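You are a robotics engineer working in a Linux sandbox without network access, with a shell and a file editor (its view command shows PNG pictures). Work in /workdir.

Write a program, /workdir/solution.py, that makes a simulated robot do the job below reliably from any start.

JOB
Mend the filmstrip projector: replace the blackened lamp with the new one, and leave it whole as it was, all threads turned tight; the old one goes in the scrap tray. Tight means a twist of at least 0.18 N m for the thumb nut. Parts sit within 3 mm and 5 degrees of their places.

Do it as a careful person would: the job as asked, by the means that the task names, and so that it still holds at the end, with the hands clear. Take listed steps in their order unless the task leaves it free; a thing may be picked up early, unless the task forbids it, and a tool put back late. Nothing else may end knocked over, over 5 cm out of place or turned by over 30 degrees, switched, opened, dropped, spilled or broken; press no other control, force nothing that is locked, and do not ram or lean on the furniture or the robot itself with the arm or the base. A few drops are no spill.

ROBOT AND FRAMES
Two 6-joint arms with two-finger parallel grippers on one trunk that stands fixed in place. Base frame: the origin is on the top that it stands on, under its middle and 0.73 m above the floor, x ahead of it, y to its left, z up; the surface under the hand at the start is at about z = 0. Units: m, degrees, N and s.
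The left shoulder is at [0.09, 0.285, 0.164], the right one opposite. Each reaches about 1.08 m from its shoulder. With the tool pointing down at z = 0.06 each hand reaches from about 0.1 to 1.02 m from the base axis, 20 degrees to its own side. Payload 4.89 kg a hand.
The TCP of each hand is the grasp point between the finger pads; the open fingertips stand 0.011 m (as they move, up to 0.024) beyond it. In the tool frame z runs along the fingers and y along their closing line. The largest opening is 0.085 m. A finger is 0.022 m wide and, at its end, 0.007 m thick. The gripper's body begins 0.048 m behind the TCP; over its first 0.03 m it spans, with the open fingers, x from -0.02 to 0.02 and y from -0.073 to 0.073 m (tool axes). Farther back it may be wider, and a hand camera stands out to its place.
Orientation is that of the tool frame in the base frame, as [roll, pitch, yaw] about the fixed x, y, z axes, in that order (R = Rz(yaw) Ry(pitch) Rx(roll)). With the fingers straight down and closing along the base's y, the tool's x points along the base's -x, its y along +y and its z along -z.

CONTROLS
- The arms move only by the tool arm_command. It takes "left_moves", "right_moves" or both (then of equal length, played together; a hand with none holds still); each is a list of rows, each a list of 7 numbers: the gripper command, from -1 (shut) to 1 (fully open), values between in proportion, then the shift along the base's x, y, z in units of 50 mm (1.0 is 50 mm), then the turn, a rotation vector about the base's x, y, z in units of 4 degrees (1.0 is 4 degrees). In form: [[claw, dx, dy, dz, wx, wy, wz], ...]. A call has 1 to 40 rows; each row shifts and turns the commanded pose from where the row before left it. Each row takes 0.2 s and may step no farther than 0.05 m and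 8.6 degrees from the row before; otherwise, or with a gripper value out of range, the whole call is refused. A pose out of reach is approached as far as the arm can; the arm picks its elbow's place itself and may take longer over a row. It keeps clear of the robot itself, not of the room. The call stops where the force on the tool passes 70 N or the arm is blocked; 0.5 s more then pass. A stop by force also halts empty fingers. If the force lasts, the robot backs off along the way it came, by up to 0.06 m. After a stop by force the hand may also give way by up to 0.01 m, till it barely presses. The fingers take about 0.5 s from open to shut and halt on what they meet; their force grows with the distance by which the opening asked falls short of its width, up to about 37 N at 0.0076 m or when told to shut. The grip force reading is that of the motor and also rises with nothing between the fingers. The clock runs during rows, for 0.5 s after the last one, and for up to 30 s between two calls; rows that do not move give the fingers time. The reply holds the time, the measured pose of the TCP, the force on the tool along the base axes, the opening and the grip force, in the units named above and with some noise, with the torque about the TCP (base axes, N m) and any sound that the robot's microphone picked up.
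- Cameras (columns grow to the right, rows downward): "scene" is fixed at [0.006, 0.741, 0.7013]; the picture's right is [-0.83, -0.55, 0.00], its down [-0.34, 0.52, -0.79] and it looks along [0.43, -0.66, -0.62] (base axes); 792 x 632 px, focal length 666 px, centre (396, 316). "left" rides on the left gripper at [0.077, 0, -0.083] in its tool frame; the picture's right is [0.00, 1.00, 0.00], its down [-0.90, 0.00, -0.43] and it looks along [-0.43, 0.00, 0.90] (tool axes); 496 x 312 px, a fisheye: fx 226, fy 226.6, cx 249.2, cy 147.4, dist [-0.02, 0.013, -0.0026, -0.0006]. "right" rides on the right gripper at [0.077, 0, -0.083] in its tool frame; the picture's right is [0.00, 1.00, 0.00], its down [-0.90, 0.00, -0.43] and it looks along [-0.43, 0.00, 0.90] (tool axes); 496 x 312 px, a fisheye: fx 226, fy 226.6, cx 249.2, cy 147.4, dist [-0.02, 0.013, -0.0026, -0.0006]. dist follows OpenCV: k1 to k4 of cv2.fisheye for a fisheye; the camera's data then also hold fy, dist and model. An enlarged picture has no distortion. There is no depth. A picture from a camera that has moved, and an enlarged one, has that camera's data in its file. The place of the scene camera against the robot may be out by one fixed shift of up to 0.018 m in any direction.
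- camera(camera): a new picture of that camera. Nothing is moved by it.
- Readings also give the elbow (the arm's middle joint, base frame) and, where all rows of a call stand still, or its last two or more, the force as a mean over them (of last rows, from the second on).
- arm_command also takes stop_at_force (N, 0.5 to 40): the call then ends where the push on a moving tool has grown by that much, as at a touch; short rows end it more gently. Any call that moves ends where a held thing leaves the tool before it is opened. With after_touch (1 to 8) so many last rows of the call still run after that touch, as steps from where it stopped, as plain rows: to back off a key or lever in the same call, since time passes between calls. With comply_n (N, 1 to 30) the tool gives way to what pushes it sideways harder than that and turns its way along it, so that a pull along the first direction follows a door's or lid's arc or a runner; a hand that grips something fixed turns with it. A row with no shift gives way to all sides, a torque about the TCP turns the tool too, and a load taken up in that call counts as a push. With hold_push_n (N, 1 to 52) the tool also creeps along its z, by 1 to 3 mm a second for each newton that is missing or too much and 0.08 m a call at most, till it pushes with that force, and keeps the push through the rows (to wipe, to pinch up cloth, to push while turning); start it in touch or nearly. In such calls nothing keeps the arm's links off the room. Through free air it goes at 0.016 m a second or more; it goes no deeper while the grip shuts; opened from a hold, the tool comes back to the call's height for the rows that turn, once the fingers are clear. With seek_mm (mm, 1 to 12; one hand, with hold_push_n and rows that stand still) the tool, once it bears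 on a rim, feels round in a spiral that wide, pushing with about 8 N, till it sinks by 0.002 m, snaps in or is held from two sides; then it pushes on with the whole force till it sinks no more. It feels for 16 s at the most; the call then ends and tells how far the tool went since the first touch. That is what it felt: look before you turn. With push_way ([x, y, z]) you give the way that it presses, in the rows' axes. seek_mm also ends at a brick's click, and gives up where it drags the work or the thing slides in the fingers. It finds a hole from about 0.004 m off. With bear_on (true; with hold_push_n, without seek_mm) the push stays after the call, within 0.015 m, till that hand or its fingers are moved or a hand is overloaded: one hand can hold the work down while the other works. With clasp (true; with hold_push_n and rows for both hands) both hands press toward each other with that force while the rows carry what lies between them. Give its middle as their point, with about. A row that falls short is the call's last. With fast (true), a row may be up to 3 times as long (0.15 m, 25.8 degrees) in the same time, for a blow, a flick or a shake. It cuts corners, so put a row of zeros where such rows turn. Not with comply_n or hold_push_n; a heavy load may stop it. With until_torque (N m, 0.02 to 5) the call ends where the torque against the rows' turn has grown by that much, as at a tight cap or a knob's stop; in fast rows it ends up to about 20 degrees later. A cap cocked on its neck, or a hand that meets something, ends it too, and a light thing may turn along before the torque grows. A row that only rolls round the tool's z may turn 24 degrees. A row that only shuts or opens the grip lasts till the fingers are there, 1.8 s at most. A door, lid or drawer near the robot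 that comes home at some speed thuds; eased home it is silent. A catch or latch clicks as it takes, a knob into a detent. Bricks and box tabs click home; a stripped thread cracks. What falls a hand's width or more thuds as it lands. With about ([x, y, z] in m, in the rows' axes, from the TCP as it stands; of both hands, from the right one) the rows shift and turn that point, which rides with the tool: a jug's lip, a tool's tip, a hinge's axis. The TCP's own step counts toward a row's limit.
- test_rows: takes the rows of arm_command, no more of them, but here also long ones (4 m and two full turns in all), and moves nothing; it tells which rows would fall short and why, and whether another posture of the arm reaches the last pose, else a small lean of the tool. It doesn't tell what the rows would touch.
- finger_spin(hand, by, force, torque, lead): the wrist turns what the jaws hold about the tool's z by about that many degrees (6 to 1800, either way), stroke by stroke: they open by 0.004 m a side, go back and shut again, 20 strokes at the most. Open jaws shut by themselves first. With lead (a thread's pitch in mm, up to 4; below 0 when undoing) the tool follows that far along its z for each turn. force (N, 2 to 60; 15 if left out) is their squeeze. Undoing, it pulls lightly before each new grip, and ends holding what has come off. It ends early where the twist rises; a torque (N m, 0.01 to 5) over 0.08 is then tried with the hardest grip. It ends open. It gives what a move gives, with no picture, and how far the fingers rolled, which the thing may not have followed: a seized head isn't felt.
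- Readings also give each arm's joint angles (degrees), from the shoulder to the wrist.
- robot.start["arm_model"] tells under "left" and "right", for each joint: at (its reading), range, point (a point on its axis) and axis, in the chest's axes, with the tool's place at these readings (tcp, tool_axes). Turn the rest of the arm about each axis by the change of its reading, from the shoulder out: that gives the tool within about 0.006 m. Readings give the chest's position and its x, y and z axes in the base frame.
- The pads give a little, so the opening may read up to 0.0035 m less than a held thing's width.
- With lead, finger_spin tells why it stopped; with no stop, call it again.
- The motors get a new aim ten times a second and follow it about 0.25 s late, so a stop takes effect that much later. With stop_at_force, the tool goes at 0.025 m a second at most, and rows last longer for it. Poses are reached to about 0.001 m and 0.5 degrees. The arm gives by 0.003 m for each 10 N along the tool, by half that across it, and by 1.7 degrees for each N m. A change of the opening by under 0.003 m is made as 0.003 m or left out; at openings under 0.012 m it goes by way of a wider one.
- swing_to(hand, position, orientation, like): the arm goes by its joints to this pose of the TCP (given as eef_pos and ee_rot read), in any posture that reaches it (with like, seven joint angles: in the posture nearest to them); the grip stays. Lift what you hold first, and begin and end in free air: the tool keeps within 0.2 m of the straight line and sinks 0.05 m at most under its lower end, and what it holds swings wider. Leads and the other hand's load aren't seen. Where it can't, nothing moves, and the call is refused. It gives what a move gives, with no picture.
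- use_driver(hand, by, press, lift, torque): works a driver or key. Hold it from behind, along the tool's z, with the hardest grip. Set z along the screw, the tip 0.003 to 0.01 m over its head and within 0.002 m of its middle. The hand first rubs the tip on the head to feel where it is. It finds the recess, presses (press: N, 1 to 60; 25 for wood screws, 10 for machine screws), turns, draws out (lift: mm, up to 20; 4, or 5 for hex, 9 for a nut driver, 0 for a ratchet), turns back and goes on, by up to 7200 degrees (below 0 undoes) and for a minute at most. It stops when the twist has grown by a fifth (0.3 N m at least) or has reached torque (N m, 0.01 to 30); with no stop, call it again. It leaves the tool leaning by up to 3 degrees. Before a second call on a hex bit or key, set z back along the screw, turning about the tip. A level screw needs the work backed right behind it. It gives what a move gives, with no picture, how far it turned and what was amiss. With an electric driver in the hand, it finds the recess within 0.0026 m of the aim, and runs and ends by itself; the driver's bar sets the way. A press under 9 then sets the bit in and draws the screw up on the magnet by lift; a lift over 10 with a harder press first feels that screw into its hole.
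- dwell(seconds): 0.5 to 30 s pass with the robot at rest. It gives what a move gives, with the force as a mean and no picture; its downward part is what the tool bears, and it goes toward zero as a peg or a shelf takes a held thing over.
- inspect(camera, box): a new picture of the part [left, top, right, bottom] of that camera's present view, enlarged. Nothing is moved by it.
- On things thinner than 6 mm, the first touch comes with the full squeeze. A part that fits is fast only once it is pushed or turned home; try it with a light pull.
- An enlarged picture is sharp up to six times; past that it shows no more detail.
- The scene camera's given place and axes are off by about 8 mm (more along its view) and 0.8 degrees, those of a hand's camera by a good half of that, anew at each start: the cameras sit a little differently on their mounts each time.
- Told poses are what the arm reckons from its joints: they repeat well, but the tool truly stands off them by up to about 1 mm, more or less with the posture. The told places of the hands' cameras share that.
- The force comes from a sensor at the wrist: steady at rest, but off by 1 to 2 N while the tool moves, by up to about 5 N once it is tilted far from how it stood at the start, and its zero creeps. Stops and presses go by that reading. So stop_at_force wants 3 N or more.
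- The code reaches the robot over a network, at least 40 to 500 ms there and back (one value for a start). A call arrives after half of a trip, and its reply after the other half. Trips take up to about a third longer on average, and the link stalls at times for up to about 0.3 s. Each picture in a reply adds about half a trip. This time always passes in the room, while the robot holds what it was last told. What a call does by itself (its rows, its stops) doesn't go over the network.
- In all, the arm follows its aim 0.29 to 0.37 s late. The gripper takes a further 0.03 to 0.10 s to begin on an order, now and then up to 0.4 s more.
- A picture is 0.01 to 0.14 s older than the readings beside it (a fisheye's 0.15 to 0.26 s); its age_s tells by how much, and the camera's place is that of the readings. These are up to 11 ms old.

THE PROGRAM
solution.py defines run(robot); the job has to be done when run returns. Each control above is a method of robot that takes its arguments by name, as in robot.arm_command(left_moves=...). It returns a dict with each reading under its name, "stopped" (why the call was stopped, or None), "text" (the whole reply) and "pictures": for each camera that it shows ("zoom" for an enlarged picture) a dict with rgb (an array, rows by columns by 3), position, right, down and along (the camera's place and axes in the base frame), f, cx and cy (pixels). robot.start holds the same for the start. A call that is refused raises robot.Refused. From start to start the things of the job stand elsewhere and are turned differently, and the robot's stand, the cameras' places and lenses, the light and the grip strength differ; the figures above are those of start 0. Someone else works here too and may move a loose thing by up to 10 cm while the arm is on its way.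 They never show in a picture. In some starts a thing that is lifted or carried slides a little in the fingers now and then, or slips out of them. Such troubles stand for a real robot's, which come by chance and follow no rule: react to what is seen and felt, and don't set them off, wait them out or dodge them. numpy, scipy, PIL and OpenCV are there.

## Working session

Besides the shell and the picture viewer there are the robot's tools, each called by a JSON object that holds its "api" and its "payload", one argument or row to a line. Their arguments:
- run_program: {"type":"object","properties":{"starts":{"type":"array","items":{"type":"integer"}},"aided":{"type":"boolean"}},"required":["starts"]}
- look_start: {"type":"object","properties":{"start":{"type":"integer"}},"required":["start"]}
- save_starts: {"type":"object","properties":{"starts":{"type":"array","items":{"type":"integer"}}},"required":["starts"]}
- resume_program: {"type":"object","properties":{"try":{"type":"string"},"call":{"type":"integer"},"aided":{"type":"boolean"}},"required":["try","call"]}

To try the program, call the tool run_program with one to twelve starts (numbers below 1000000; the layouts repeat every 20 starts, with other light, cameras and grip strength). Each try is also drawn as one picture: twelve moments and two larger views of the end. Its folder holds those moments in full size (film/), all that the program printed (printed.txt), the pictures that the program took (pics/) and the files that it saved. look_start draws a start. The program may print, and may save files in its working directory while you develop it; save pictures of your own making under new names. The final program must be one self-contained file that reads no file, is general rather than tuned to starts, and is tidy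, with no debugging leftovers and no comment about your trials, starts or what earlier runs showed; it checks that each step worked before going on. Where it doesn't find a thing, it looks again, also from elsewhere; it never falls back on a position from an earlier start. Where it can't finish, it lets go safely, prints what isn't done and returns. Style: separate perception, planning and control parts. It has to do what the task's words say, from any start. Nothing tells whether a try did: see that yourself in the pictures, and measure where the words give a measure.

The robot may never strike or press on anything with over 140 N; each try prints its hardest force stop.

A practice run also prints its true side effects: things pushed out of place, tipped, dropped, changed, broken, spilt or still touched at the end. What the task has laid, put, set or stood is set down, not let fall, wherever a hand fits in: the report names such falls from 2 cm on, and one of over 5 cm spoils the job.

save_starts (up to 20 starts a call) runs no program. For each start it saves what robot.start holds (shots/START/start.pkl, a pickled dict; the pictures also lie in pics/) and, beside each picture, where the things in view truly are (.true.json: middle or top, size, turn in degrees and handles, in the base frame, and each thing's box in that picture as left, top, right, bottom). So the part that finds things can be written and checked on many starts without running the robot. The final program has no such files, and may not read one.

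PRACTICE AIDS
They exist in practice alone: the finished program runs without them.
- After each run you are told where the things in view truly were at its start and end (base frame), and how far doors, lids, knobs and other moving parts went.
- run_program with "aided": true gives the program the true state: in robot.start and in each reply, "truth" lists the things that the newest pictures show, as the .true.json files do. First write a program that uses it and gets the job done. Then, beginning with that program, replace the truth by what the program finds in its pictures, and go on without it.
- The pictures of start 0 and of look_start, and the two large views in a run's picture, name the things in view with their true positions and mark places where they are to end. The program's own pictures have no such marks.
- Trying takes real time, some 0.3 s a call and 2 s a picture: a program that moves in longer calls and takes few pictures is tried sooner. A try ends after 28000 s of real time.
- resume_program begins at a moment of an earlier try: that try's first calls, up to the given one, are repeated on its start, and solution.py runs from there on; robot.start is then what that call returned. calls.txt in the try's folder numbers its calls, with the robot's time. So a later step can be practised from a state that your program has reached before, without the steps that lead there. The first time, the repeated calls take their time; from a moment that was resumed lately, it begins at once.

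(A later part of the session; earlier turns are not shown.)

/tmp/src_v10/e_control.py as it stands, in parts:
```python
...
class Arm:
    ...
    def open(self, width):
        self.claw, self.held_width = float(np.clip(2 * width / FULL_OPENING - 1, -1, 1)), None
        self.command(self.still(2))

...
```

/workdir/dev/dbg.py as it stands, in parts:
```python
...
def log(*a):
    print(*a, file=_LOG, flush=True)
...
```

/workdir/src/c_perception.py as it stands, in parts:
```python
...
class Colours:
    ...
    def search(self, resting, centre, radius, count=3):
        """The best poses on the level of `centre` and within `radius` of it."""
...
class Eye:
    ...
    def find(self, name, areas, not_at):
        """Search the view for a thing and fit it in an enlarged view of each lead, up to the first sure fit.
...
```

{"api": "run_program", "payload": {
  "starts": [4000,4001,4002,4003,4004,4005,4006,4007,4008,4009,4010,4011]
}}

```text
start 4000: the program ran to its end; ended at 1796 s after 592 calls; force stops 0; side effects: none; picture: runs/048_start4000/film.png
truly, at the start (base frame, m): filmstrip projector middle [0.33, 0.065, 0.075], turned -90.0 degrees; lamp hood middle [0.33, 0.12, 0.082], turned -90.0 degrees; new lamp middle [0.183, -0.203, 0.013], turned 166.0 degrees; thumb nut middle [0.288, 0.12, 0.141], turned -90.0 degrees; thumb nut middle [0.372, 0.12, 0.141], turned -90.0 degrees; scrap tray top [0.42, -0.153, 0.004], turned -117.0 degrees; projector leaflet middle [0.556, 0.167, 0.133], turned -94.0 degrees; scrap tray middle [0.42, -0.153, 0.011], turned -117.0 degrees
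truly, at the end (base frame, m): filmstrip projector middle [0.329, 0.066, 0.075], turned -89.0 degrees; lamp hood middle [0.328, 0.121, 0.082], turned -89.0 degrees; thumb nut middle [0.287, 0.12, 0.141], turned -69.0 degrees; thumb nut middle [0.371, 0.121, 0.141], turned -120.0 degrees; blackened lamp middle [0.421, -0.153, 0.035], turned -90.0 degrees; scrap tray top [0.42, -0.153, 0.004], turned -117.0 degrees; projector leaflet middle [0.556, 0.167, 0.133], turned -94.0 degrees; scrap tray middle [0.42, -0.153, 0.011], turned -117.0 degrees; lamp holder middle [0.268, -0.16, 0.011], turned -83.0 degrees
Trying to screw the first nut tight: the part slipped out of the fingers.
The lamp is replaced and the projector is whole again.

start 4001: the program ran to its end; ended at 1486 s after 442 calls; force stops 0; side effects: none; picture: runs/048_start4001/film.png
truly, at the start (base frame, m): filmstrip projector middle [0.33, 0.065, 0.075], turned -90.0 degrees; lamp hood middle [0.33, 0.12, 0.082], turned -90.0 degrees; new lamp middle [0.325, -0.218, 0.023], turned 70.0 degrees; thumb nut middle [0.288, 0.12, 0.141], turned -90.0 degrees; thumb nut middle [0.372, 0.12, 0.141], turned -90.0 degrees; scrap tray top [0.458, -0.215, 0.004], turned -72.0 degrees; scrap tray middle [0.458, -0.215, 0.011], turned -72.0 degrees; projector leaflet middle [0.567, 0.131, 0.133], turned -86.0 degrees; lamp holder middle [0.304, -0.192, 0.011], turned -110.0 degrees
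truly, at the end (base frame, m): filmstrip projector middle [0.329, 0.065, 0.075], turned -90.0 degrees; lamp hood middle [0.329, 0.12, 0.082], turned -89.0 degrees; thumb nut middle [0.287, 0.12, 0.141], turned -82.0 degrees; thumb nut middle [0.371, 0.121, 0.141], turned -118.0 degrees; blackened lamp middle [0.458, -0.216, 0.035], turned -92.0 degrees; scrap tray top [0.458, -0.215, 0.004], turned -72.0 degrees; projector leaflet middle [0.567, 0.131, 0.133], turned -86.0 degrees; lamp holder middle [0.304, -0.192, 0.011], turned -110.0 degrees; scrap tray middle [0.458, -0.215, 0.011], turned -72.0 degrees
The lamp is replaced and the projector is whole again.

start 4002: the program ran to its end; ended at 1498 s after 522 calls; force stops 0; side effects: none; picture: runs/048_start4002/film.png
truly, at the start (base frame, m): filmstrip projector middle [0.33, 0.065, 0.075], turned -90.0 degrees; lamp hood middle [0.33, 0.12, 0.082], turned -90.0 degrees; new lamp middle [0.292, -0.143, 0.023], turned 153.0 degrees; thumb nut middle [0.288, 0.12, 0.141], turned -90.0 degrees; thumb nut middle [0.372, 0.12, 0.141], turned -90.0 degrees; scrap tray top [0.44, -0.173, 0.004], turned -61.0 degrees; projector leaflet middle [0.576, 0.149, 0.133], turned -98.0 degrees; scrap tray middle [0.44, -0.173, 0.011], turned -61.0 degrees; lamp holder middle [0.294, -0.185, 0.011], turned -113.0 degrees
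truly, at the end (base frame, m): filmstrip projector middle [0.329, 0.065, 0.075], turned -90.0 degrees; lamp hood middle [0.329, 0.12, 0.082], turned -90.0 degrees; thumb nut middle [0.287, 0.12, 0.141], turned -80.0 degrees; thumb nut middle [0.371, 0.12, 0.141], turned -125.0 degrees; blackened lamp middle [0.44, -0.173, 0.035], turned -91.0 degrees; scrap tray top [0.44, -0.173, 0.004], turned -61.0 degrees; projector leaflet middle [0.576, 0.149, 0.133], turned -98.0 degrees; scrap tray middle [0.44, -0.173, 0.011], turned -61.0 degrees; lamp holder middle [0.294, -0.185, 0.011], turned -113.0 degrees
Trying to screw the first nut tight: the part slipped out of the fingers.
The lamp is replaced and the projector is whole again.

start 4003: the program ran to its end; ended at 1660 s after 521 calls; force stops 0; side effects: none; picture: runs/048_start4003/film.png
truly, at the start (base frame, m): filmstrip projector middle [0.33, 0.065, 0.075], turned -90.0 degrees; lamp hood middle [0.33, 0.12, 0.082], turned -90.0 degrees; new lamp middle [0.25, -0.127, 0.013], turned -33.0 degrees; thumb nut middle [0.288, 0.12, 0.141], turned -90.0 degrees; thumb nut middle [0.372, 0.12, 0.141], turned -90.0 degrees; scrap tray top [0.435, -0.162, 0.004], turned -91.0 degrees; projector leaflet middle [0.568, 0.138, 0.133], turned -82.0 degrees; scrap tray middle [0.435, -0.162, 0.011], turned -91.0 degrees; lamp holder middle [0.296, -0.216, 0.011], turned -87.0 degrees
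truly, at the end (base frame, m): filmstrip projector middle [0.329, 0.066, 0.075], turned -89.0 degrees; lamp hood middle [0.328, 0.121, 0.082], turned -89.0 degrees; thumb nut middle [0.286, 0.12, 0.141], turned -157.0 degrees; thumb nut middle [0.37, 0.121, 0.141], turned -121.0 degrees; blackened lamp middle [0.436, -0.162, 0.035], turned -91.0 degrees; scrap tray top [0.435, -0.162, 0.004], turned -91.0 degrees; projector leaflet middle [0.568, 0.138, 0.133], turned -82.0 degrees; scrap tray middle [0.435, -0.162, 0.011], turned -91.0 degrees; lamp holder middle [0.296, -0.216, 0.011], turned -87.0 degrees
Trying to stand the new lamp up: the arm fell short of its goal.
The lamp is replaced and the projector is whole again.

start 4004: the program ran to its end; ended at 1409 s after 492 calls; force stops 0; side effects: none; picture: runs/048_start4004/film.png
truly, at the start (base frame, m): filmstrip projector middle [0.33, 0.065, 0.075], turned -90.0 degrees; lamp hood middle [0.33, 0.12, 0.082], turned -90.0 degrees; new lamp middle [0.236, -0.184, 0.015], turned -132.0 degrees; thumb nut middle [0.288, 0.12, 0.141], turned -90.0 degrees; thumb nut middle [0.372, 0.12, 0.141], turned -90.0 degrees; scrap tray top [0.418, -0.198, 0.004], turned -89.0 degrees; projector leaflet middle [0.598, 0.038, 0.133], turned -91.0 degrees; scrap tray middle [0.418, -0.198, 0.011], turned -89.0 degrees; checked cloth middle [0.33, 0.577, 0.022], its own corners [[0.297, 0.488, 0.001], [0.413, 0.552, 0.001], [0.428, 0.579, 0.001], [0.192, 0.629, 0.001]], 28% lying open; lamp holder middle [0.302, -0.198, 0.011], turned -69.0 degrees
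truly, at the end (base frame, m): filmstrip projector middle [0.328, 0.066, 0.075], turned -89.0 degrees; lamp hood middle [0.327, 0.121, 0.082], turned -89.0 degrees; thumb nut middle [0.286, 0.12, 0.141], turned -76.0 degrees; thumb nut middle [0.37, 0.121, 0.141], turned -114.0 degrees; blackened lamp middle [0.418, -0.198, 0.035], turned -90.0 degrees; scrap tray top [0.418, -0.198, 0.004], turned -89.0 degrees; projector leaflet middle [0.598, 0.038, 0.133], turned -91.0 degrees; scrap tray middle [0.418, -0.198, 0.011], turned -89.0 degrees; lamp holder middle [0.302, -0.198, 0.011], turned -69.0 degrees
The lamp is replaced and the projector is whole again.

start 4005: the program ran to its end; ended at 1517 s after 482 calls; force stops 0; side effects: none; picture: runs/048_start4005/film.png
truly, at the start (base frame, m): filmstrip projector middle [0.33, 0.065, 0.075], turned -90.0 degrees; lamp hood middle [0.33, 0.12, 0.082], turned -90.0 degrees; new lamp middle [0.252, -0.188, 0.023], turned 113.0 degrees; thumb nut middle [0.288, 0.12, 0.141], turned -90.0 degrees; thumb nut middle [0.372, 0.12, 0.141], turned -90.0 degrees; scrap tray top [0.392, -0.207, 0.004], turned -101.0 degrees; projector leaflet middle [0.559, 0.129, 0.133], turned -97.0 degrees; scrap tray middle [0.392, -0.207, 0.011], turned -101.0 degrees; lamp holder middle [0.27, -0.161, 0.011], turned -93.0 degrees; checked cloth middle [0.329, 0.577, 0.022], its own corners [[0.297, 0.488, 0.001], [0.413, 0.552, 0.001], [0.427, 0.58, 0.001], [0.192, 0.629, 0.001]], 28% lying open
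truly, at the end (base frame, m): filmstrip projector middle [0.329, 0.066, 0.075], turned -90.0 degrees; lamp hood middle [0.328, 0.121, 0.082], turned -89.0 degrees; thumb nut middle [0.286, 0.121, 0.141], turned -78.0 degrees; thumb nut middle [0.37, 0.122, 0.141], turned -121.0 degrees; blackened lamp middle [0.391, -0.207, 0.035], turned -90.0 degrees; scrap tray top [0.392, -0.207, 0.004], turned -101.0 degrees; projector leaflet middle [0.559, 0.129, 0.133], turned -97.0 degrees; lamp holder middle [0.27, -0.161, 0.011], turned -93.0 degrees; scrap tray middle [0.392, -0.207, 0.011], turned -101.0 degrees
The lamp is replaced and the projector is whole again.

start 4006: the program ran to its end; ended at 1487 s after 509 calls; force stops 0; side effects: none; picture: runs/048_start4006/film.png
truly, at the start (base frame, m): filmstrip projector middle [0.33, 0.065, 0.075], turned -90.0 degrees; lamp hood middle [0.33, 0.12, 0.082], turned -90.0 degrees; new lamp middle [0.225, -0.22, 0.015], turned -124.0 degrees; thumb nut middle [0.288, 0.12, 0.141], turned -90.0 degrees; thumb nut middle [0.372, 0.12, 0.141], turned -90.0 degrees; scrap tray top [0.439, -0.163, 0.004], turned -77.0 degrees; projector leaflet middle [0.561, 0.155, 0.133], turned -85.0 degrees; scrap tray middle [0.439, -0.163, 0.011], turned -77.0 degrees; lamp holder middle [0.286, -0.206, 0.011], turned -101.0 degrees
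truly, at the end (base frame, m): filmstrip projector middle [0.329, 0.065, 0.075], turned -90.0 degrees; lamp hood middle [0.328, 0.121, 0.082], turned -90.0 degrees; thumb nut middle [0.287, 0.12, 0.141], turned -80.0 degrees; thumb nut middle [0.371, 0.121, 0.141], turned -111.0 degrees; blackened lamp middle [0.439, -0.163, 0.035], turned -90.0 degrees; scrap tray top [0.439, -0.163, 0.004], turned -77.0 degrees; projector leaflet middle [0.561, 0.155, 0.133], turned -85.0 degrees; scrap tray middle [0.439, -0.163, 0.011], turned -77.0 degrees; lamp holder middle [0.286, -0.206, 0.011], turned -101.0 degrees
The lamp is replaced and the projector is whole again.

start 4007: the program ran to its end; ended at 1489 s after 492 calls; force stops 0; side effects: none; picture: runs/048_start4007/film.png
truly, at the start (base frame, m): filmstrip projector middle [0.33, 0.065, 0.075], turned -90.0 degrees; lamp hood middle [0.33, 0.12, 0.082], turned -90.0 degrees; new lamp middle [0.369, -0.212, 0.012], turned 145.0 degrees; thumb nut middle [0.288, 0.12, 0.141], turned -90.0 degrees; thumb nut middle [0.372, 0.12, 0.141], turned -90.0 degrees; scrap tray top [0.438, -0.202, 0.004], turned -115.0 degrees; projector leaflet middle [0.555, 0.16, 0.133], turned -91.0 degrees; scrap tray middle [0.438, -0.202, 0.011], turned -115.0 degrees; lamp holder middle [0.277, -0.194, 0.011], turned -110.0 degrees; yellow shirt middle [0.317, -0.379, 0.024], its own corners (two of the hem, then the upper outer ends) [[0.221, -0.366, 0.005], [0.403, -0.291, 0.003], [0.36, -0.354, 0.008], [0.323, -0.434, 0.003]], the middle of its top edge [0.293, -0.313, 0.001], 20% lying open
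truly, at the end (base frame, m): filmstrip projector middle [0.329, 0.065, 0.075], turned -90.0 degrees; lamp hood middle [0.328, 0.12, 0.082], turned -89.0 degrees; thumb nut middle [0.286, 0.12, 0.141], turned -80.0 degrees; thumb nut middle [0.37, 0.121, 0.141], turned -117.0 degrees; blackened lamp middle [0.439, -0.202, 0.035], turned -90.0 degrees; scrap tray top [0.438, -0.202, 0.004], turned -115.0 degrees; projector leaflet middle [0.555, 0.16, 0.133], turned -91.0 degrees; scrap tray middle [0.438, -0.202, 0.011], turned -115.0 degrees; lamp holder middle [0.277, -0.194, 0.011], turned -110.0 degrees
The lamp is replaced and the projector is whole again.

start 4008: the program ran to its end; ended at 1491 s after 472 calls; force stops 0; side effects: none; picture: runs/048_start4008/film.png
truly, at the start (base frame, m): filmstrip projector middle [0.33, 0.065, 0.075], turned -90.0 degrees; lamp hood middle [0.33, 0.12, 0.082], turned -90.0 degrees; new lamp middle [0.317, -0.152, 0.022], turned -144.0 degrees; thumb nut middle [0.288, 0.12, 0.141], turned -90.0 degrees; thumb nut middle [0.372, 0.12, 0.141], turned -90.0 degrees; scrap tray top [0.431, -0.226, 0.004], turned -90.0 degrees; scrap tray middle [0.431, -0.226, 0.011], turned -90.0 degrees; projector leaflet middle [0.563, 0.108, 0.133], turned -91.0 degrees; lamp holder middle [0.281, -0.184, 0.011], turned -91.0 degrees; yellow shirt middle [0.317, -0.379, 0.024], its own corners (two of the hem, then the upper outer ends) [[0.221, -0.366, 0.005], [0.403, -0.291, 0.003], [0.36, -0.354, 0.008], [0.323, -0.434, 0.003]], the middle of its top edge [0.293, -0.313, 0.001], 20% lying open
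truly, at the end (base frame, m): filmstrip projector middle [0.329, 0.066, 0.075], turned -90.0 degrees; lamp hood middle [0.328, 0.121, 0.082], turned -90.0 degrees; thumb nut middle [0.287, 0.12, 0.141], turned -87.0 degrees; thumb nut middle [0.371, 0.121, 0.141], turned -128.0 degrees; blackened lamp middle [0.431, -0.225, 0.035], turned -91.0 degrees; scrap tray top [0.431, -0.226, 0.004], turned -90.0 degrees; projector leaflet middle [0.563, 0.108, 0.133], turned -91.0 degrees; lamp holder middle [0.281, -0.184, 0.011], turned -91.0 degrees; scrap tray middle [0.431, -0.226, 0.011], turned -90.0 degrees
The lamp is replaced and the projector is whole again.

start 4009: the program ran to its end; ended at 1388 s after 467 calls; force stops 0; side effects: none; picture: runs/048_start4009/film.png
truly, at the start (base frame, m): filmstrip projector middle [0.33, 0.065, 0.075], turned -90.0 degrees; lamp hood middle [0.33, 0.12, 0.082], turned -90.0 degrees; new lamp middle [0.321, -0.161, 0.023], turned -37.0 degrees; thumb nut middle [0.288, 0.12, 0.141], turned -90.0 degrees; thumb nut middle [0.372, 0.12, 0.141], turned -90.0 degrees; scrap tray top [0.453, -0.178, 0.004], turned -69.0 degrees; projector leaflet middle [0.556, 0.127, 0.133], turned -93.0 degrees; scrap tray middle [0.453, -0.178, 0.011], turned -69.0 degrees; lamp holder middle [0.292, -0.186, 0.011], turned -77.0 degrees
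truly, at the end (base frame, m): filmstrip projector middle [0.329, 0.065, 0.075], turned -90.0 degrees; lamp hood middle [0.328, 0.12, 0.082], turned -90.0 degrees; thumb nut middle [0.287, 0.12, 0.141], turned -78.0 degrees; thumb nut middle [0.371, 0.121, 0.141], turned -114.0 degrees; blackened lamp middle [0.454, -0.178, 0.035], turned -90.0 degrees; scrap tray top [0.453, -0.178, 0.004], turned -69.0 degrees; projector leaflet middle [0.556, 0.127, 0.133], turned -93.0 degrees; scrap tray middle [0.453, -0.178, 0.011], turned -69.0 degrees; lamp holder middle [0.292, -0.186, 0.011], turned -77.0 degrees
The lamp is replaced and the projector is whole again.

start 4010: the program ran to its end; ended at 1592 s after 481 calls; force stops 0; side effects: none; picture: runs/048_start4010/film.png
truly, at the start (base frame, m): filmstrip projector middle [0.33, 0.065, 0.075], turned -90.0 degrees; lamp hood middle [0.33, 0.12, 0.082], turned -90.0 degrees; new lamp middle [0.282, -0.241, 0.012], turned -92.0 degrees; thumb nut middle [0.288, 0.12, 0.141], turned -90.0 degrees; thumb nut middle [0.372, 0.12, 0.141], turned -90.0 degrees; scrap tray top [0.409, -0.19, 0.004], turned -97.0 degrees; scrap tray middle [0.409, -0.19, 0.011], turned -97.0 degrees; projector leaflet middle [0.56, 0.15, 0.133], turned -103.0 degrees; lamp holder middle [0.266, -0.171, 0.011], turned -63.0 degrees; yellow shirt middle [0.317, -0.379, 0.024], its own corners (two of the hem, then the upper outer ends) [[0.221, -0.366, 0.005], [0.403, -0.291, 0.003], [0.36, -0.355, 0.008], [0.323, -0.434, 0.003]], the middle of its top edge [0.293, -0.313, 0.001], 20% lying open; checked cloth middle [0.33, 0.577, 0.022], its own corners [[0.297, 0.488, 0.001], [0.413, 0.552, 0.001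], [0.428, 0.579, 0.001], [0.192, 0.629, 0.001]], 28% lying open
truly, at the end (base frame, m): filmstrip projector middle [0.329, 0.066, 0.075], turned -89.0 degrees; lamp hood middle [0.328, 0.12, 0.082], turned -89.0 degrees; thumb nut middle [0.286, 0.12, 0.141], turned -78.0 degrees; thumb nut middle [0.37, 0.121, 0.141], turned 54.0 degrees; blackened lamp middle [0.41, -0.19, 0.035], turned -90.0 degrees; scrap tray top [0.409, -0.19, 0.004], turned -97.0 degrees; projector leaflet middle [0.56, 0.15, 0.133], turned -103.0 degrees; scrap tray middle [0.409, -0.19, 0.011], turned -97.0 degrees; lamp holder middle [0.266, -0.171, 0.011], turned -63.0 degrees
The lamp is replaced and the projector is whole again.

start 4011: the program ran to its end; ended at 1508 s after 502 calls; force stops 0; side effects: none; picture: runs/048_start4011/film.png
truly, at the start (base frame, m): filmstrip projector middle [0.33, 0.065, 0.075], turned -90.0 degrees; lamp hood middle [0.33, 0.12, 0.082], turned -90.0 degrees; new lamp middle [0.329, -0.188, 0.022], turned 171.0 degrees; thumb nut middle [0.288, 0.12, 0.141], turned -90.0 degrees; thumb nut middle [0.372, 0.12, 0.141], turned -90.0 degrees; scrap tray top [0.423, -0.194, 0.004], turned -75.0 degrees; scrap tray middle [0.423, -0.194, 0.011], turned -75.0 degrees; projector leaflet middle [0.581, 0.118, 0.133], turned -95.0 degrees; lamp holder middle [0.29, -0.193, 0.011], turned -108.0 degrees; checked cloth middle [0.329, 0.577, 0.022], its own corners [[0.297, 0.488, 0.001], [0.413, 0.552, 0.001], [0.427, 0.58, 0.001], [0.192, 0.629, 0.001]], 28% lying open
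truly, at the end (base frame, m): filmstrip projector middle [0.329, 0.065, 0.075], turned -90.0 degrees; lamp hood middle [0.328, 0.121, 0.082], turned -90.0 degrees; thumb nut middle [0.286, 0.12, 0.141], turned -77.0 degrees; thumb nut middle [0.37, 0.121, 0.141], turned -117.0 degrees; blackened lamp middle [0.422, -0.194, 0.035], turned -89.0 degrees; scrap tray top [0.423, -0.194, 0.004], turned -75.0 degrees; projector leaflet middle [0.581, 0.118, 0.133], turned -95.0 degrees; scrap tray middle [0.423, -0.194, 0.011], turned -75.0 degrees; lamp holder middle [0.29, -0.193, 0.011], turned -108.0 degrees
Trying to screw the first nut tight: the first nut could not be seen in place.
The lamp is replaced and the projector is whole again.
```

```bash
cd /workdir; for s in 4003 4010 4009; do echo == $s; sed -n '/^== 15/,$p' runs/048_start$s/log.txt | grep -E "^==| fin |measure.*nut|FAIL|seek" | sed 's/{[^}]*}//' | cut -c1-330; done
```

```text
== 4003
== 15 screw the second nut tight after call 433 cpu 103
   measure 439 second nut True sup 0.66 (207.7 144.7 0.1) yaw -5.8 tilt 0.2 moved [ 1.  -0.7  0. ]  0.2s
458 fin 1276.5 l [0.3707, 0.1205, 0.1629] [179.9, -0.9, 0.4] F [0.0, -1.3, -0.3] w 0.04  fingers rolled: 1080.0 strokes: 7
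   measure 459 second nut True sup 0.60 (371.0 120.6 137.3) yaw 0.3 tilt 0.2 moved [0.1 0.5 1.2]  0.1s
461 fin 1343.3 l [0.371, 0.1206, 0.1605] [179.9, -0.6, 0.8] F [0.2, -1.5, -0.2] w 0.0392  fingers rolled: 900.0 strokes: 6
   measure 462 second nut True sup 0.58 (371.2 121.0 135.1) yaw 0.3 tilt 0.2 moved [0.2 0.4 1.4]  0.1s
464 fin 1380.4 l [0.3712, 0.1205, 0.1615] [-180.0, 0.0, 161.5] F [0.0, -1.7, -0.5] w 0.0392  fingers rolled: 181.0 strokes: 4 stopped: the twist at the wrist rose to the torque asked for
   measure 465 second nut True sup 0.59 (371.3 120.4 134.6) yaw 0.3 tilt 0.2 moved [ 0.1 -0.5 -0.1]  0.1s
467 fin 1406.5 l [0.3712, 0.1203, 0.1612] [-179.9, 0.1, 100.8] F [0.5, -1.3, -0.4] w 0.0392  fingers rolled: 57.0 strokes: 4 stopped: the twist at the wrist rose to the torque asked for
   measure 468 second nut True sup 0.58 (371.0 120.4 134.5) yaw 0.3 tilt 0.2 moved [-0.3 -0.1  0.1]  0.2s
   measure 471 second nut True sup 0.60 (371.6 120.3 134.1) yaw 0.3 tilt 0.3 moved [ 0.5  0.2 -0. ]  0.3s
== 16 screw the first nut tight after call 471 cpu 111
   measure 477 first nut True sup 0.61 (215.6 64.0 0.0) yaw 14.2 tilt 0.2 moved [ 0.9 -0.7  0. ]  0.3s
496 fin 1518.2 l [0.2867, 0.1199, 0.1632] [-179.8, -0.8, 0.9] F [-0.2, -1.6, -0.2] w 0.0392  fingers rolled: 1080.0 strokes: 7
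   measure 497 first nut True sup 0.62 (286.7 120.3 137.1) yaw 0.1 tilt 0.3 moved [-0.8  0.8  0.7]  0.1s
499 fin 1584.6 l [0.2868, 0.12, 0.1603] [-179.4, -0.8, 1.4] F [-0.1, -2.0, -0.2] w 0.0392  fingers rolled: 900.0 strokes: 6
   measure 500 first nut True sup 0.59 (286.5 120.3 134.6) yaw 0.1 tilt 0.3 moved [-0.2  0.1  1.1]  0.2s
502 fin 1621.7 l [0.2863, 0.1203, 0.1613] [-179.9, 0.1, 158.5] F [0.3, -1.4, -0.2] w 0.0392  fingers rolled: 181.0 strokes: 4 stopped: the twist at the wrist rose to the torque asked for
   measure 503 first nut True sup 0.58 (286.2 119.7 135.0) yaw 0.1 tilt 0.3 moved [-0.3 -0.6  0.5]  0.1s
505 fin 1636.3 l [0.2862, 0.1203, 0.1619] [-179.9, 0.1, 155.1] F [0.0, -2.0, -0.3] w 0.0392  fingers rolled: 0.0 strokes: 2 stopped: the twist at the wrist rose to the torque asked for
   measure 506 first nut True sup 0.60 (286.2 119.9 135.0) yaw 0.1 tilt 0.3 moved [-0.   0.2 -0. ]  0.1s
   measure 509 first nut True sup 0.57 (286.7 120.1 134.3) yaw 0.5 tilt 0.3 moved [-0.8  0.3  0. ]  0.3s
== 17 check the work after call 509 cpu 119
   measure 518 first nut True sup 0.60 (286.6 119.8 134.4) yaw 3.1 tilt 0.2 moved [ 0.8 -0.2  0. ]  0.3s
   measure 519 second nut True sup 0.57 (371.3 120.6 134.2) yaw 2.3 tilt 0.2 moved [0.2 0.  0. ]  0.3s
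== 4010
== 15 screw the second nut tight after call 393 cpu 89
   measure 399 second nut True sup 0.63 (207.8 136.1 0.0) yaw -15.1 tilt 0.3 moved [-0.2 -0.2  0. ]  0.3s
418 fin 1221.3 l [0.3706, 0.1207, 0.1624] [-179.9, 0.4, 0.5] F [0.0, -0.3, 0.9] w 0.0393  fingers rolled: 1080.0 strokes: 7
   measure 419 second nut True sup 0.63 (370.7 120.8 137.6) yaw 1.0 tilt 0.3 moved [ 0.1 -0.1  2. ]  0.1s
421 fin 1285.8 l [0.3705, 0.1209, 0.1613] [179.7, 0.3, 0.6] F [0.2, -0.6, 0.8] w 0.0393  fingers rolled: 900.0 strokes: 6
   measure 422 second nut True sup 0.60 (370.7 120.7 135.1) yaw 1.0 tilt 0.3 moved [-0.  -0.1  0.7]  0.2s
424 fin 1322.0 l [0.3706, 0.1207, 0.1615] [179.8, 0.1, 158.0] F [-0.3, -1.3, 0.3] w 0.0393  fingers rolled: 181.0 strokes: 4 stopped: the twist at the wrist rose to the torque asked for
   measure 425 second nut True sup 0.55 (370.8 120.7 134.5) yaw 1.0 tilt 0.3 moved [ 0.1 -0.  -0.2]  0.1s
427 fin 1336.4 l [0.3707, 0.1207, 0.1615] [179.9, 0.2, 156.8] F [-0.3, -0.6, 0.5] w 0.0393  fingers rolled: 0.0 strokes: 2 stopped: the twist at the wrist rose to the torque asked for
   measure 428 second nut True sup 0.56 (370.7 120.7 134.7) yaw 1.0 tilt 0.3 moved [-0.   0.1  0. ]  0.1s
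   measure 431 second nut True sup 0.56 (370.6 120.9 134.0) yaw -0.3 tilt 0.1 moved [ 0.2  0.2 -0. ]  0.4s
== 16 screw the first nut tight after call 431 cpu 99
   measure 437 first nut True sup 0.60 (215.9 56.0 0.0) yaw 28.0 tilt 0.1 moved [ 0.  -0.3  0. ]  0.4s
456 fin 1448.7 l [0.2873, 0.1197, 0.163] [-179.1, 0.2, 1.0] F [-0.2, -0.7, 0.1] w 0.0408  fingers rolled: 1080.0 strokes: 7
   measure 457 first nut True sup 0.66 (286.4 119.9 137.5) yaw 1.3 tilt 0.3 moved [-0.  -0.4  1.3]  0.1s
459 fin 1514.9 l [0.2862, 0.1201, 0.1624] [179.9, 0.2, 0.6] F [-0.5, -0.8, 0.5] w 0.0408  fingers rolled: 900.0 strokes: 6
   measure 460 first nut True sup 0.62 (286.0 119.9 135.0) yaw 1.3 tilt 0.3 moved [-0.4 -0.  -0.6]  0.1s
462 fin 1552.0 l [0.2862, 0.1201, 0.1621] [-180.0, 0.1, 156.7] F [0.2, -0.7, -0.1] w 0.0399  fingers rolled: 187.0 strokes: 4 stopped: the twist at the wrist rose to the torque asked for
   measure 463 first nut True sup 0.57 (285.9 120.0 134.6) yaw 1.3 tilt 0.3 moved [-0.1  0.2 -0.7]  0.1s
465 fin 1566.4 l [0.2864, 0.1199, 0.1613] [-180.0, 0.1, 148.3] F [-0.2, -0.5, -0.2] w 0.0393  fingers rolled: 0.0 strokes: 2 stopped: the twist at the wrist rose to the torque asked for
   measure 466 first nut True sup 0.56 (286.1 120.0 134.7) yaw 1.3 tilt 0.3 moved [ 0.2 -0.   0.2]  0.1s
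   measure 469 first nut True sup 0.57 (286.0 120.0 134.1) yaw 1.4 tilt 0.2 moved [-0.5 -0.1 -0. ]  0.3s
== 17 check the work after call 469 cpu 106
   measure 478 first nut True sup 0.58 (286.0 119.9 134.1) yaw 2.2 tilt 0.1 moved [0.6 0.1 0. ]  0.3s
   measure 479 second nut True sup 0.59 (370.4 121.5 134.0) yaw -0.1 tilt 0.1 moved [ 0.3 -0.1  0. ]  0.4s
== 4009
== 15 screw the second nut tight after call 379 cpu 88
   measure 385 second nut True sup 0.63 (207.2 144.0 0.0) yaw -8.2 tilt 0.2 moved [ 0.4 -0.4 -0. ]  0.3s
404 fin 1037.2 l [0.3723, 0.1198, 0.1629] [-179.1, 0.3, 0.0] F [0.3, -0.2, -0.4] w 0.0408  fingers rolled: 1080.0 strokes: 7
   measure 405 second nut True sup 0.66 (371.7 119.5 137.3) yaw 0.1 tilt 0.2 moved [-0.1 -0.7  1.2]  0.1s
407 fin 1102.6 l [0.372, 0.1199, 0.161] [-179.9, 0.2, 0.1] F [0.1, 0.1, -0.2] w 0.0404  fingers rolled: 900.0 strokes: 6
   measure 408 second nut True sup 0.63 (372.0 119.8 135.3) yaw 0.1 tilt 0.2 moved [0.3 0.2 1.1]  0.1s
410 fin 1137.9 l [0.3721, 0.1201, 0.1611] [-179.8, 0.3, 169.6] F [0.2, 0.0, -0.3] w 0.0392  fingers rolled: 181.0 strokes: 4 stopped: the twist at the wrist rose to the torque asked for
   measure 411 second nut True sup 0.57 (371.8 120.4 134.3) yaw 0.1 tilt 0.2 moved [-0.3  0.6  0. ]  0.2s
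413 fin 1151.3 l [0.372, 0.12, 0.1613] [179.9, 0.1, 169.0] F [0.0, 0.0, -0.6] w 0.0392  fingers rolled: 0.0 strokes: 2 stopped: the twist at the wrist rose to the torque asked for
   measure 414 second nut True sup 0.59 (371.7 120.3 134.1) yaw 0.1 tilt 0.2 moved [-0.  -0.1 -0.4]  0.1s
   measure 417 second nut True sup 0.55 (372.1 120.4 133.9) yaw -2.9 tilt 0.2 moved [0.8 0.3 0. ]  0.3s
== 16 screw the first nut tight after call 417 cpu 97
   measure 423 first nut True sup 0.61 (216.0 56.1 0.0) yaw 27.6 tilt 0.2 moved [ 0.3 -0.3  0. ]  0.3s
442 fin 1254.2 l [0.2873, 0.1198, 0.1648] [-179.9, 0.4, -0.9] F [0.0, 0.4, -0.1] w 0.0408  fingers rolled: 1080.0 strokes: 7
   measure 443 first nut True sup 0.69 (287.3 119.5 137.5) yaw 0.0 tilt 0.3 moved [-0.7 -0.8 -0.5]  0.1s
445 fin 1318.2 l [0.287, 0.1194, 0.1608] [-179.3, 0.2, -0.8] F [-0.1, -0.2, -0.6] w 0.0408  fingers rolled: 900.0 strokes: 6
   measure 446 first nut True sup 0.64 (287.1 119.6 134.7) yaw 0.0 tilt 0.3 moved [-0.1  0.1  0.7]  0.2s
448 fin 1354.4 l [0.287, 0.12, 0.1613] [-180.0, 0.3, 154.8] F [-0.2, 0.0, -0.6] w 0.0404  fingers rolled: 188.0 strokes: 4 stopped: the twist at the wrist rose to the torque asked for
   measure 449 first nut True sup 0.58 (287.0 120.2 134.4) yaw 0.0 tilt 0.3 moved [-0.2  0.6 -0.1]  0.1s
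451 fin 1368.0 l [0.2872, 0.1199, 0.1613] [180.0, 0.3, 148.7] F [-0.3, 0.1, -0.9] w 0.0392  fingers rolled: 1.0 strokes: 2 stopped: the twist at the wrist rose to the torque asked for
   measure 452 first nut True sup 0.58 (286.8 119.9 134.3) yaw 0.0 tilt 0.3 moved [-0.2 -0.3 -0.2]  0.1s
   measure 455 first nut True sup 0.56 (287.1 119.9 133.8) yaw -0.5 tilt 0.2 moved [-0.6  0.1 -0. ]  0.3s
== 17 check the work after call 455 cpu 104
   measure 464 first nut True sup 0.58 (287.2 120.2 133.8) yaw 1.1 tilt 0.2 moved [0.8 0.  0. ]  0.3s
   measure 465 second nut True sup 0.61 (371.7 120.2 134.0) yaw -5.2 tilt 0.2 moved [-0.2 -0.   0. ]  0.2s
```

```bash
cd /workdir; for s in 4000 4002 4003 4011; do echo == $s; grep -B6 -A3 "FAIL" runs/048_start$s/log.txt | cut -c1-260; done; echo; python - <<'E'
import glob,re,numpy as np
for f in sorted(glob.glob('/workdir/runs/048*/log.txt')):
    for l in open(f):
        m=re.match(r'   load (\d+) (.*?) (True|False) sup (\S+) moved \[(.*?)\] \[(.*?)\]',l)
        if m and (np.linalg.norm(np.array(m[5].split(),float))>2.5 or m[3]=='False' or float(m[4])<0.5): print(f.split('/')[3],l.strip())
E
```

```text
== 4000
449 arm 1310.3 l [0.2164, 0.0557, 0.0617] [-180.0, 0.1, 180.0] F [-0.1, -0.9, 0.3] w 0.0452 
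450 arm 1313.1 l [0.2166, 0.0553, 0.0266] [-180.0, 0.1, 180.0] F [-0.3, -1.2, 0.4] w 0.0452 {'stop_at_force': 6}
451 arm 1315.3 l [0.2166, 0.0553, 0.0266] [-179.9, -0.1, 180.0] F [-0.2, -1.0, 0.2] w 0.0268 
452 arm 1317.5 l [0.2167, 0.0552, 0.0565] [-179.9, -0.1, 180.0] F [-0.8, -0.8, -0.4] w 0.0268 
   load 453 first nut True sup 0.58 moved [ 0.1  0.4 -0.4] [ 0.  -0.8 -0. ]  1.0s
455 arm 1321.8 l [0.2278, 0.0717, 0.1032] [-179.6, -0.2, -180.0] F [-0.1, -1.1, 0.1] w 0.0  stopped in row 5 (left hand): the held thing left the tool; the commanded pose is now the measured one
!! FAIL Dropped the part slipped out of the fingers ['fasten', 'start_nut', 'offer', 'travel', '_dfollow', 'follow', 'command']
456 arm 1323.3 l [0.2279, 0.0716, 0.1033] [-179.7, -0.2, -180.0] F [-0.4, -1.1, -0.1] w 0.0299 
457 arm 1325.9 l [0.2279, 0.0719, 0.1585] [-179.7, -0.2, -180.0] F [-1.1, -0.4, -0.2] w 0.0299 
459 arm 1330.3 l [0.3703, -0.0001, 0.3593] [-179.9, -20.0, 179.9] F [-0.3, -0.5, 0.4] w 0.0299 
== 4002
426 arm 1190.5 l [0.2164, 0.056, 0.0625] [-180.0, -0.3, 180.0] F [0.1, 0.5, 0.2] w 0.0452 
427 arm 1193.0 l [0.2164, 0.0555, 0.0262] [179.9, 0.2, -180.0] F [0.2, 0.2, -0.2] w 0.0452 {'stop_at_force': 6}
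428 arm 1194.4 l [0.2163, 0.0555, 0.0263] [179.9, 0.2, -180.0] F [0.3, 0.1, 0.0] w 0.0269 
429 arm 1196.3 l [0.2163, 0.0555, 0.0564] [179.9, 0.2, -180.0] F [0.2, 0.0, -0.9] w 0.0269 
   load 430 first nut True sup 0.67 moved [ 0.1  0.  -0.4] [ 0.  -0.1  0. ]  0.6s
432 arm 1199.6 l [0.2307, 0.0761, 0.1192] [-179.8, 0.2, 180.0] F [0.3, 0.4, -0.1] w 0.0  stopped in row 6 (left hand): the held thing left the tool; the commanded pose is now the measured one
!! FAIL Dropped the part slipped out of the fingers ['fasten', 'start_nut', 'offer', 'travel', '_dfollow', 'follow', 'command']
433 arm 1201.0 l [0.2307, 0.0761, 0.119] [-179.9, 0.1, 180.0] F [0.1, 0.1, -0.3] w 0.0299 
434 arm 1203.3 l [0.2305, 0.0762, 0.1745] [-179.9, 0.1, 180.0] F [1.0, 0.1, -0.1] w 0.0299 
436 arm 1207.2 l [0.37, 0.0002, 0.3594] [-179.9, -19.8, 179.9] F [-0.5, 0.8, 0.1] w 0.0299 
== 4003
115 test left hand would fall short: row 12, 13, 14, 15, 16, 17, 18, 19, 20, 21, 22, 23, 24, 25, 26, 27, 28, 29 (row 12: the arm would meet the other arm; short by 0.002 m and 7.0 degrees; no clear posture reaches the last pose f
116 test left hand would fall short: row 12, 13, 14, 15, 16, 17, 18, 19, 20, 21, 22, 23, 24, 25, 26, 27, 28, 29 (row 12: the arm would meet the other arm; short by 0.001 m and 4.0 degrees; no clear posture reaches the last pose f
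117 test left hand would fall short: row 12, 13, 14, 15, 16, 17, 18, 19, 20, 21, 22, 23, 24, 25, 26, 27, 28, 29 (row 12: the arm would meet the other arm; short by 0.002 m and 6.0 degrees; no clear posture reaches the last pose f
118 test left hand would fall short: row 8, 9, 10, 11, 12, 13, 14, 15, 16, 17, 18, 19, 20, 21, 22, 23, 24 (row 8: the arm would meet the robot's body; short by 0.001 m and 5.0 degrees; another posture of the arm reaches the last 
   slow set_down 2.5s
120 arm 185.9 l [0.196, -0.044, 0.0725] [137.0, 1.7, 75.0] F [0.7, -0.6, 0.6] w 0.0248  left hand out of reach, approached as far as the arm can: row 16 (row 16: the arm would meet the robot's body; short by 0.001 m and 4.0 degrees)
!! FAIL Failure the arm fell short of its goal ['stand_lamp', 'park', 'put_down', 'travel', '_dfollow', 'follow', 'command']
122 arm 194.7 l [0.3702, 0.0006, 0.3611] [-179.9, -19.9, -179.9] F [-0.2, -0.6, -0.6] w 0.0248 
   measure 123 leaflet True sup 0.74 (473.6 124.1 0.9) yaw 7.5 tilt 26.8 moved [6.5 2.  0. ]  0.1s
   load 125 new lamp True sup 0.69 moved [-0.   0.   0.1] [-0.   0.  -0.1]  0.6s
== 4011
== 16 screw the first nut tight after call 431 cpu 103
   slow grip 1.5s
433 arm 1231.8 l [0.3715, 0.1204, 0.217] [179.9, 0.0, 168.2] F [0.7, 0.7, -1.2] w 0.0452 
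434 arm 1234.4 l [0.2161, 0.0566, 0.2165] [-179.9, -0.1, -179.7] F [1.5, 0.0, -0.1] w 0.0452 
436 arm 1236.7 l [0.2156, 0.0557, 0.082] [-179.9, -0.1, 179.8] F [1.1, -0.5, 0.0] w 0.0452 
   measure 437 first nut False sup 0.03 (216.3 55.7 0.0) yaw 28.8 tilt 0.0 moved [ 0.  -0.3 -0. ]  0.7s
!! FAIL Lost the first nut could not be seen in place ['fasten', 'start_nut', 'take_upright', 'take', 'reach_for', 'locate']
438 arm 1239.0 l [0.2156, 0.0557, 0.082] [-179.9, -0.1, 179.8] F [1.5, -0.4, -0.2] w 0.0573 
440 arm 1243.4 l [0.3708, 0.0005, 0.36] [179.7, -19.9, -179.9] F [0.4, 0.1, 0.2] w 0.0573 
   measure 441 leaflet True sup 0.88 (485.5 125.7 0.9) yaw -4.8 tilt 26.8 moved [2.5 2.6 0. ]  0.1s

048_start4000 load 393 hood True sup 0.80 moved [ 0.1 -0.   4.3] [-0.   0.1 -0. ]  0.7s
048_start4001 load 192 clamp bar True sup 0.64 moved [ 1.2  0.1 -2.2] [ 0.   1.3 -0.2]  0.3s
048_start4005 load 200 hood True sup 0.83 moved [0.4 0.2 8.4] [ 0.1  0.2 -0.1]  0.9s
048_start4005 load 355 clamp bar True sup 0.72 moved [-0.4  0.2  4. ] [ 0.  -1.2 -0.2]  0.4s
048_start4007 load 213 hood True sup 0.85 moved [ 0.5 -0.8  7. ] [-0.   0.   0.3]  0.6s
048_start4008 load 287 new lamp True sup 0.55 moved [-1.7  0.   3.2] [-0.1  0.9  0. ]  0.7s
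048_start4009 load 95 new lamp True sup 0.68 moved [-2.1  0.2  3.8] [-0.   3.1  0.1]  0.4s
048_start4011 load 298 new lamp True sup 0.58 moved [-1.2  0.1  2.2] [ 0.   0.4 -0. ]  0.8s
048_start4011 load 302 new lamp True sup 0.61 moved [ 1.3 -0.1 -2.4] [-0.  -0.5 -0. ]  0.9s
048_start4011 load 382 hood True sup 0.82 moved [ 0.  -0.   5.5] [-0.  -0.1 -0. ]  0.4s
```

```bash
cd /workdir; python - <<'E'
import glob,re,numpy as np
for f in sorted(glob.glob('/workdir/runs/0[234]*/log.txt')):
    t=open(f).read()
    if 'true yaw' not in t or '== 17' not in t: continue
    out=[]
    for step,nm in ((15,'second nut'),(16,'first nut')):
        m=re.search(r'== %d .*?(?=\n== )'%step,t,re.S)
        if not m: continue
        s=m[0]; k=s.find(' fin ')
        if k<0: continue
        before=re.findall(r'load \d+ %s .*true yaw (\S+)'%nm,s[:k]); after=re.findall(r'measure \d+ %s .*true yaw (\S+)'%nm,s[k:]); rolled=re.findall(r'rolled: (\S+)',s)
        if before and after: out.append('%7s -> %-34s %-28s'%(before[-1],' '.join(a[:-2] for a in after),' '.join(r[:-2] for r in rolled)))
    if out: print(f.split('/')[3].replace('_start',':').ljust(9),' | '.join(out))
E
```

```text
029:1        16.0 -> 15 -165 -2 -2                      1080 900 181                 |   -60.0 -> -57 123 -78 -78                    1080 900 201                
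031:32      -11.0 -> -14 166 -31 -31                    1080 900 181                 |   -66.0 -> -67 111 -87 -87                    1080 900 181                
031:34      -96.0 -> -97 82 -120 -120                   1080 900 181                 |   -47.0 -> -45 136 -67 -67                    1080 900 182                
031:38      123.0 -> 124 -55 102 102                    1080 900 200                 |   104.0 -> 104 -76 85 85                      1080 900 181                
035:2004     86.0 -> 84 -100 65 65 65                   1080 900 181 0               |   122.0 -> 128 -47 105 105 105                1080 900 203 1              
035:2008   -106.0 -> -106 73 -127 -128 -128             1080 900 182 0               |   -59.0 -> -58 120 -80 -80 -80                1080 900 204 0              
038:40       73.0 -> 75 -106 57 56 56                   1080 900 182 1               |  -100.0 -> -104 76 -111 -118 -118             1080 900 182 1              
038:41      -97.0 -> -101 76 -120 -120 -120             1080 900 180 0               |   -60.0 -> -61 119 -70 -74 -74                1080 900 186 0              
038:43      126.0 -> 131 -46 110 108 108                1080 900 202 0               |   -59.0 -> -59 121 -81 -81 -81                1080 900 202 0              
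038:44      -96.0 -> -103 76 -121 -122 -122             1080 900 181 0               |   -59.0 -> -58 122 -76 -79 -79                1080 900 205 0              
038:46     -104.0 -> -104 76 -122 -125 -125             1080 900 181 0               |   -53.0 -> -48 135 -72 -73 -73                1080 900 199 0              
038:47     -137.0 -> -135 46 -160 -163 -163             1080 900 201 0               |   -60.0 -> -60 120 -66 -75 -75                1080 900 187 8              
038:50       28.0 -> 25 -157 21 12 12                   1080 900 181 8               |   -57.0 -> -54 127 -74 -77 -77                1080 900 200 0              
038:51      -97.0 -> -101 76 -120 -120 -120             1080 900 208 0               |   -63.0 -> -68 108 -76 -81 -81                1080 900 181 0              
041:49     -165.0 -> -165 15 173 171 171                1080 900 181 0              
042:52      -97.0 -> -104 75 -108 -115 -115             1080 900 181 0               |  -123.0 -> -124 51 -145 -146 -146             1080 900 247 28             
042:53       43.0 -> 45 -134 24 24 24                   1080 900 201 0               |   -61.0 -> -60 120 -80 -81 -81                1080 900 201 0              
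042:54     -134.0 -> -134 47 -156 -156 -156             1080 900 181 0               |   -59.0 -> -60 121 -71 -75 -75                1080 900 186 0              
042:55      -96.0 -> -99 77 -107 -110 -110              1080 900 131 1               |   -79.0 -> -76 104 -94 -94 -94                1080 900 182 1              
042:56      -97.0 -> -102 76 -111 -114 -114             1080 900 181 0               |   -56.0 -> -50 134 -72 -74 -74                1080 900 200 0              
042:57       17.0 -> 16 -165 -2 -2 -2                   1080 900 181 0               |   -58.0 -> -55 126 -76 -76 -76                1080 900 202 0              
042:58       26.0 -> 18 -164 14 10 10                   1080 900 130 1               |    27.0 -> 25 -158 7 7 7                      1080 900 182 1              
042:59      174.0 -> 171 -14 154 154 154                1080 900 181 1               |   164.0 -> 165 -16 144 144 144                1080 900 182 0              
042:60      178.0 -> 179 -1 158 157 157                 1080 900 259 0               |   123.0 -> 127 -48 106 105 105                1080 900 202 0              
042:61      -94.0 -> -96 84 -102 -104 -104              1080 900 181 0               |   -74.0 -> -74 106 -92 -93 -93                1080 900 181 0              
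042:62     -103.0 -> -105 75 -119 -122 -122             1080 900 182 1               |    77.0 -> 76 -105 68 66 66                   1080 900 182 1              
042:63      -74.0 -> -75 104 -90 -93 -93                1080 900 182 1               |   120.0 -> 121 -59 100 100 100                1080 900 203 1              
044:3000     76.0 -> 76 -104 55 52 52                   1080 900 182 0               |   -47.0 -> -45 135 -64 -66 -66                1080 900 182 1              
044:3004    -96.0 -> -104 76 -115 -116 -116             1080 900 181 0               |   -60.0 -> -59 121 -80 -81 -81                1080 900 200 57             
044:3009    -96.0 -> -103 76 -106 -109 -109             1080 900 181 0               |   -47.0 -> -45 135 -67 -67 -67                1080 900 181 0              
```

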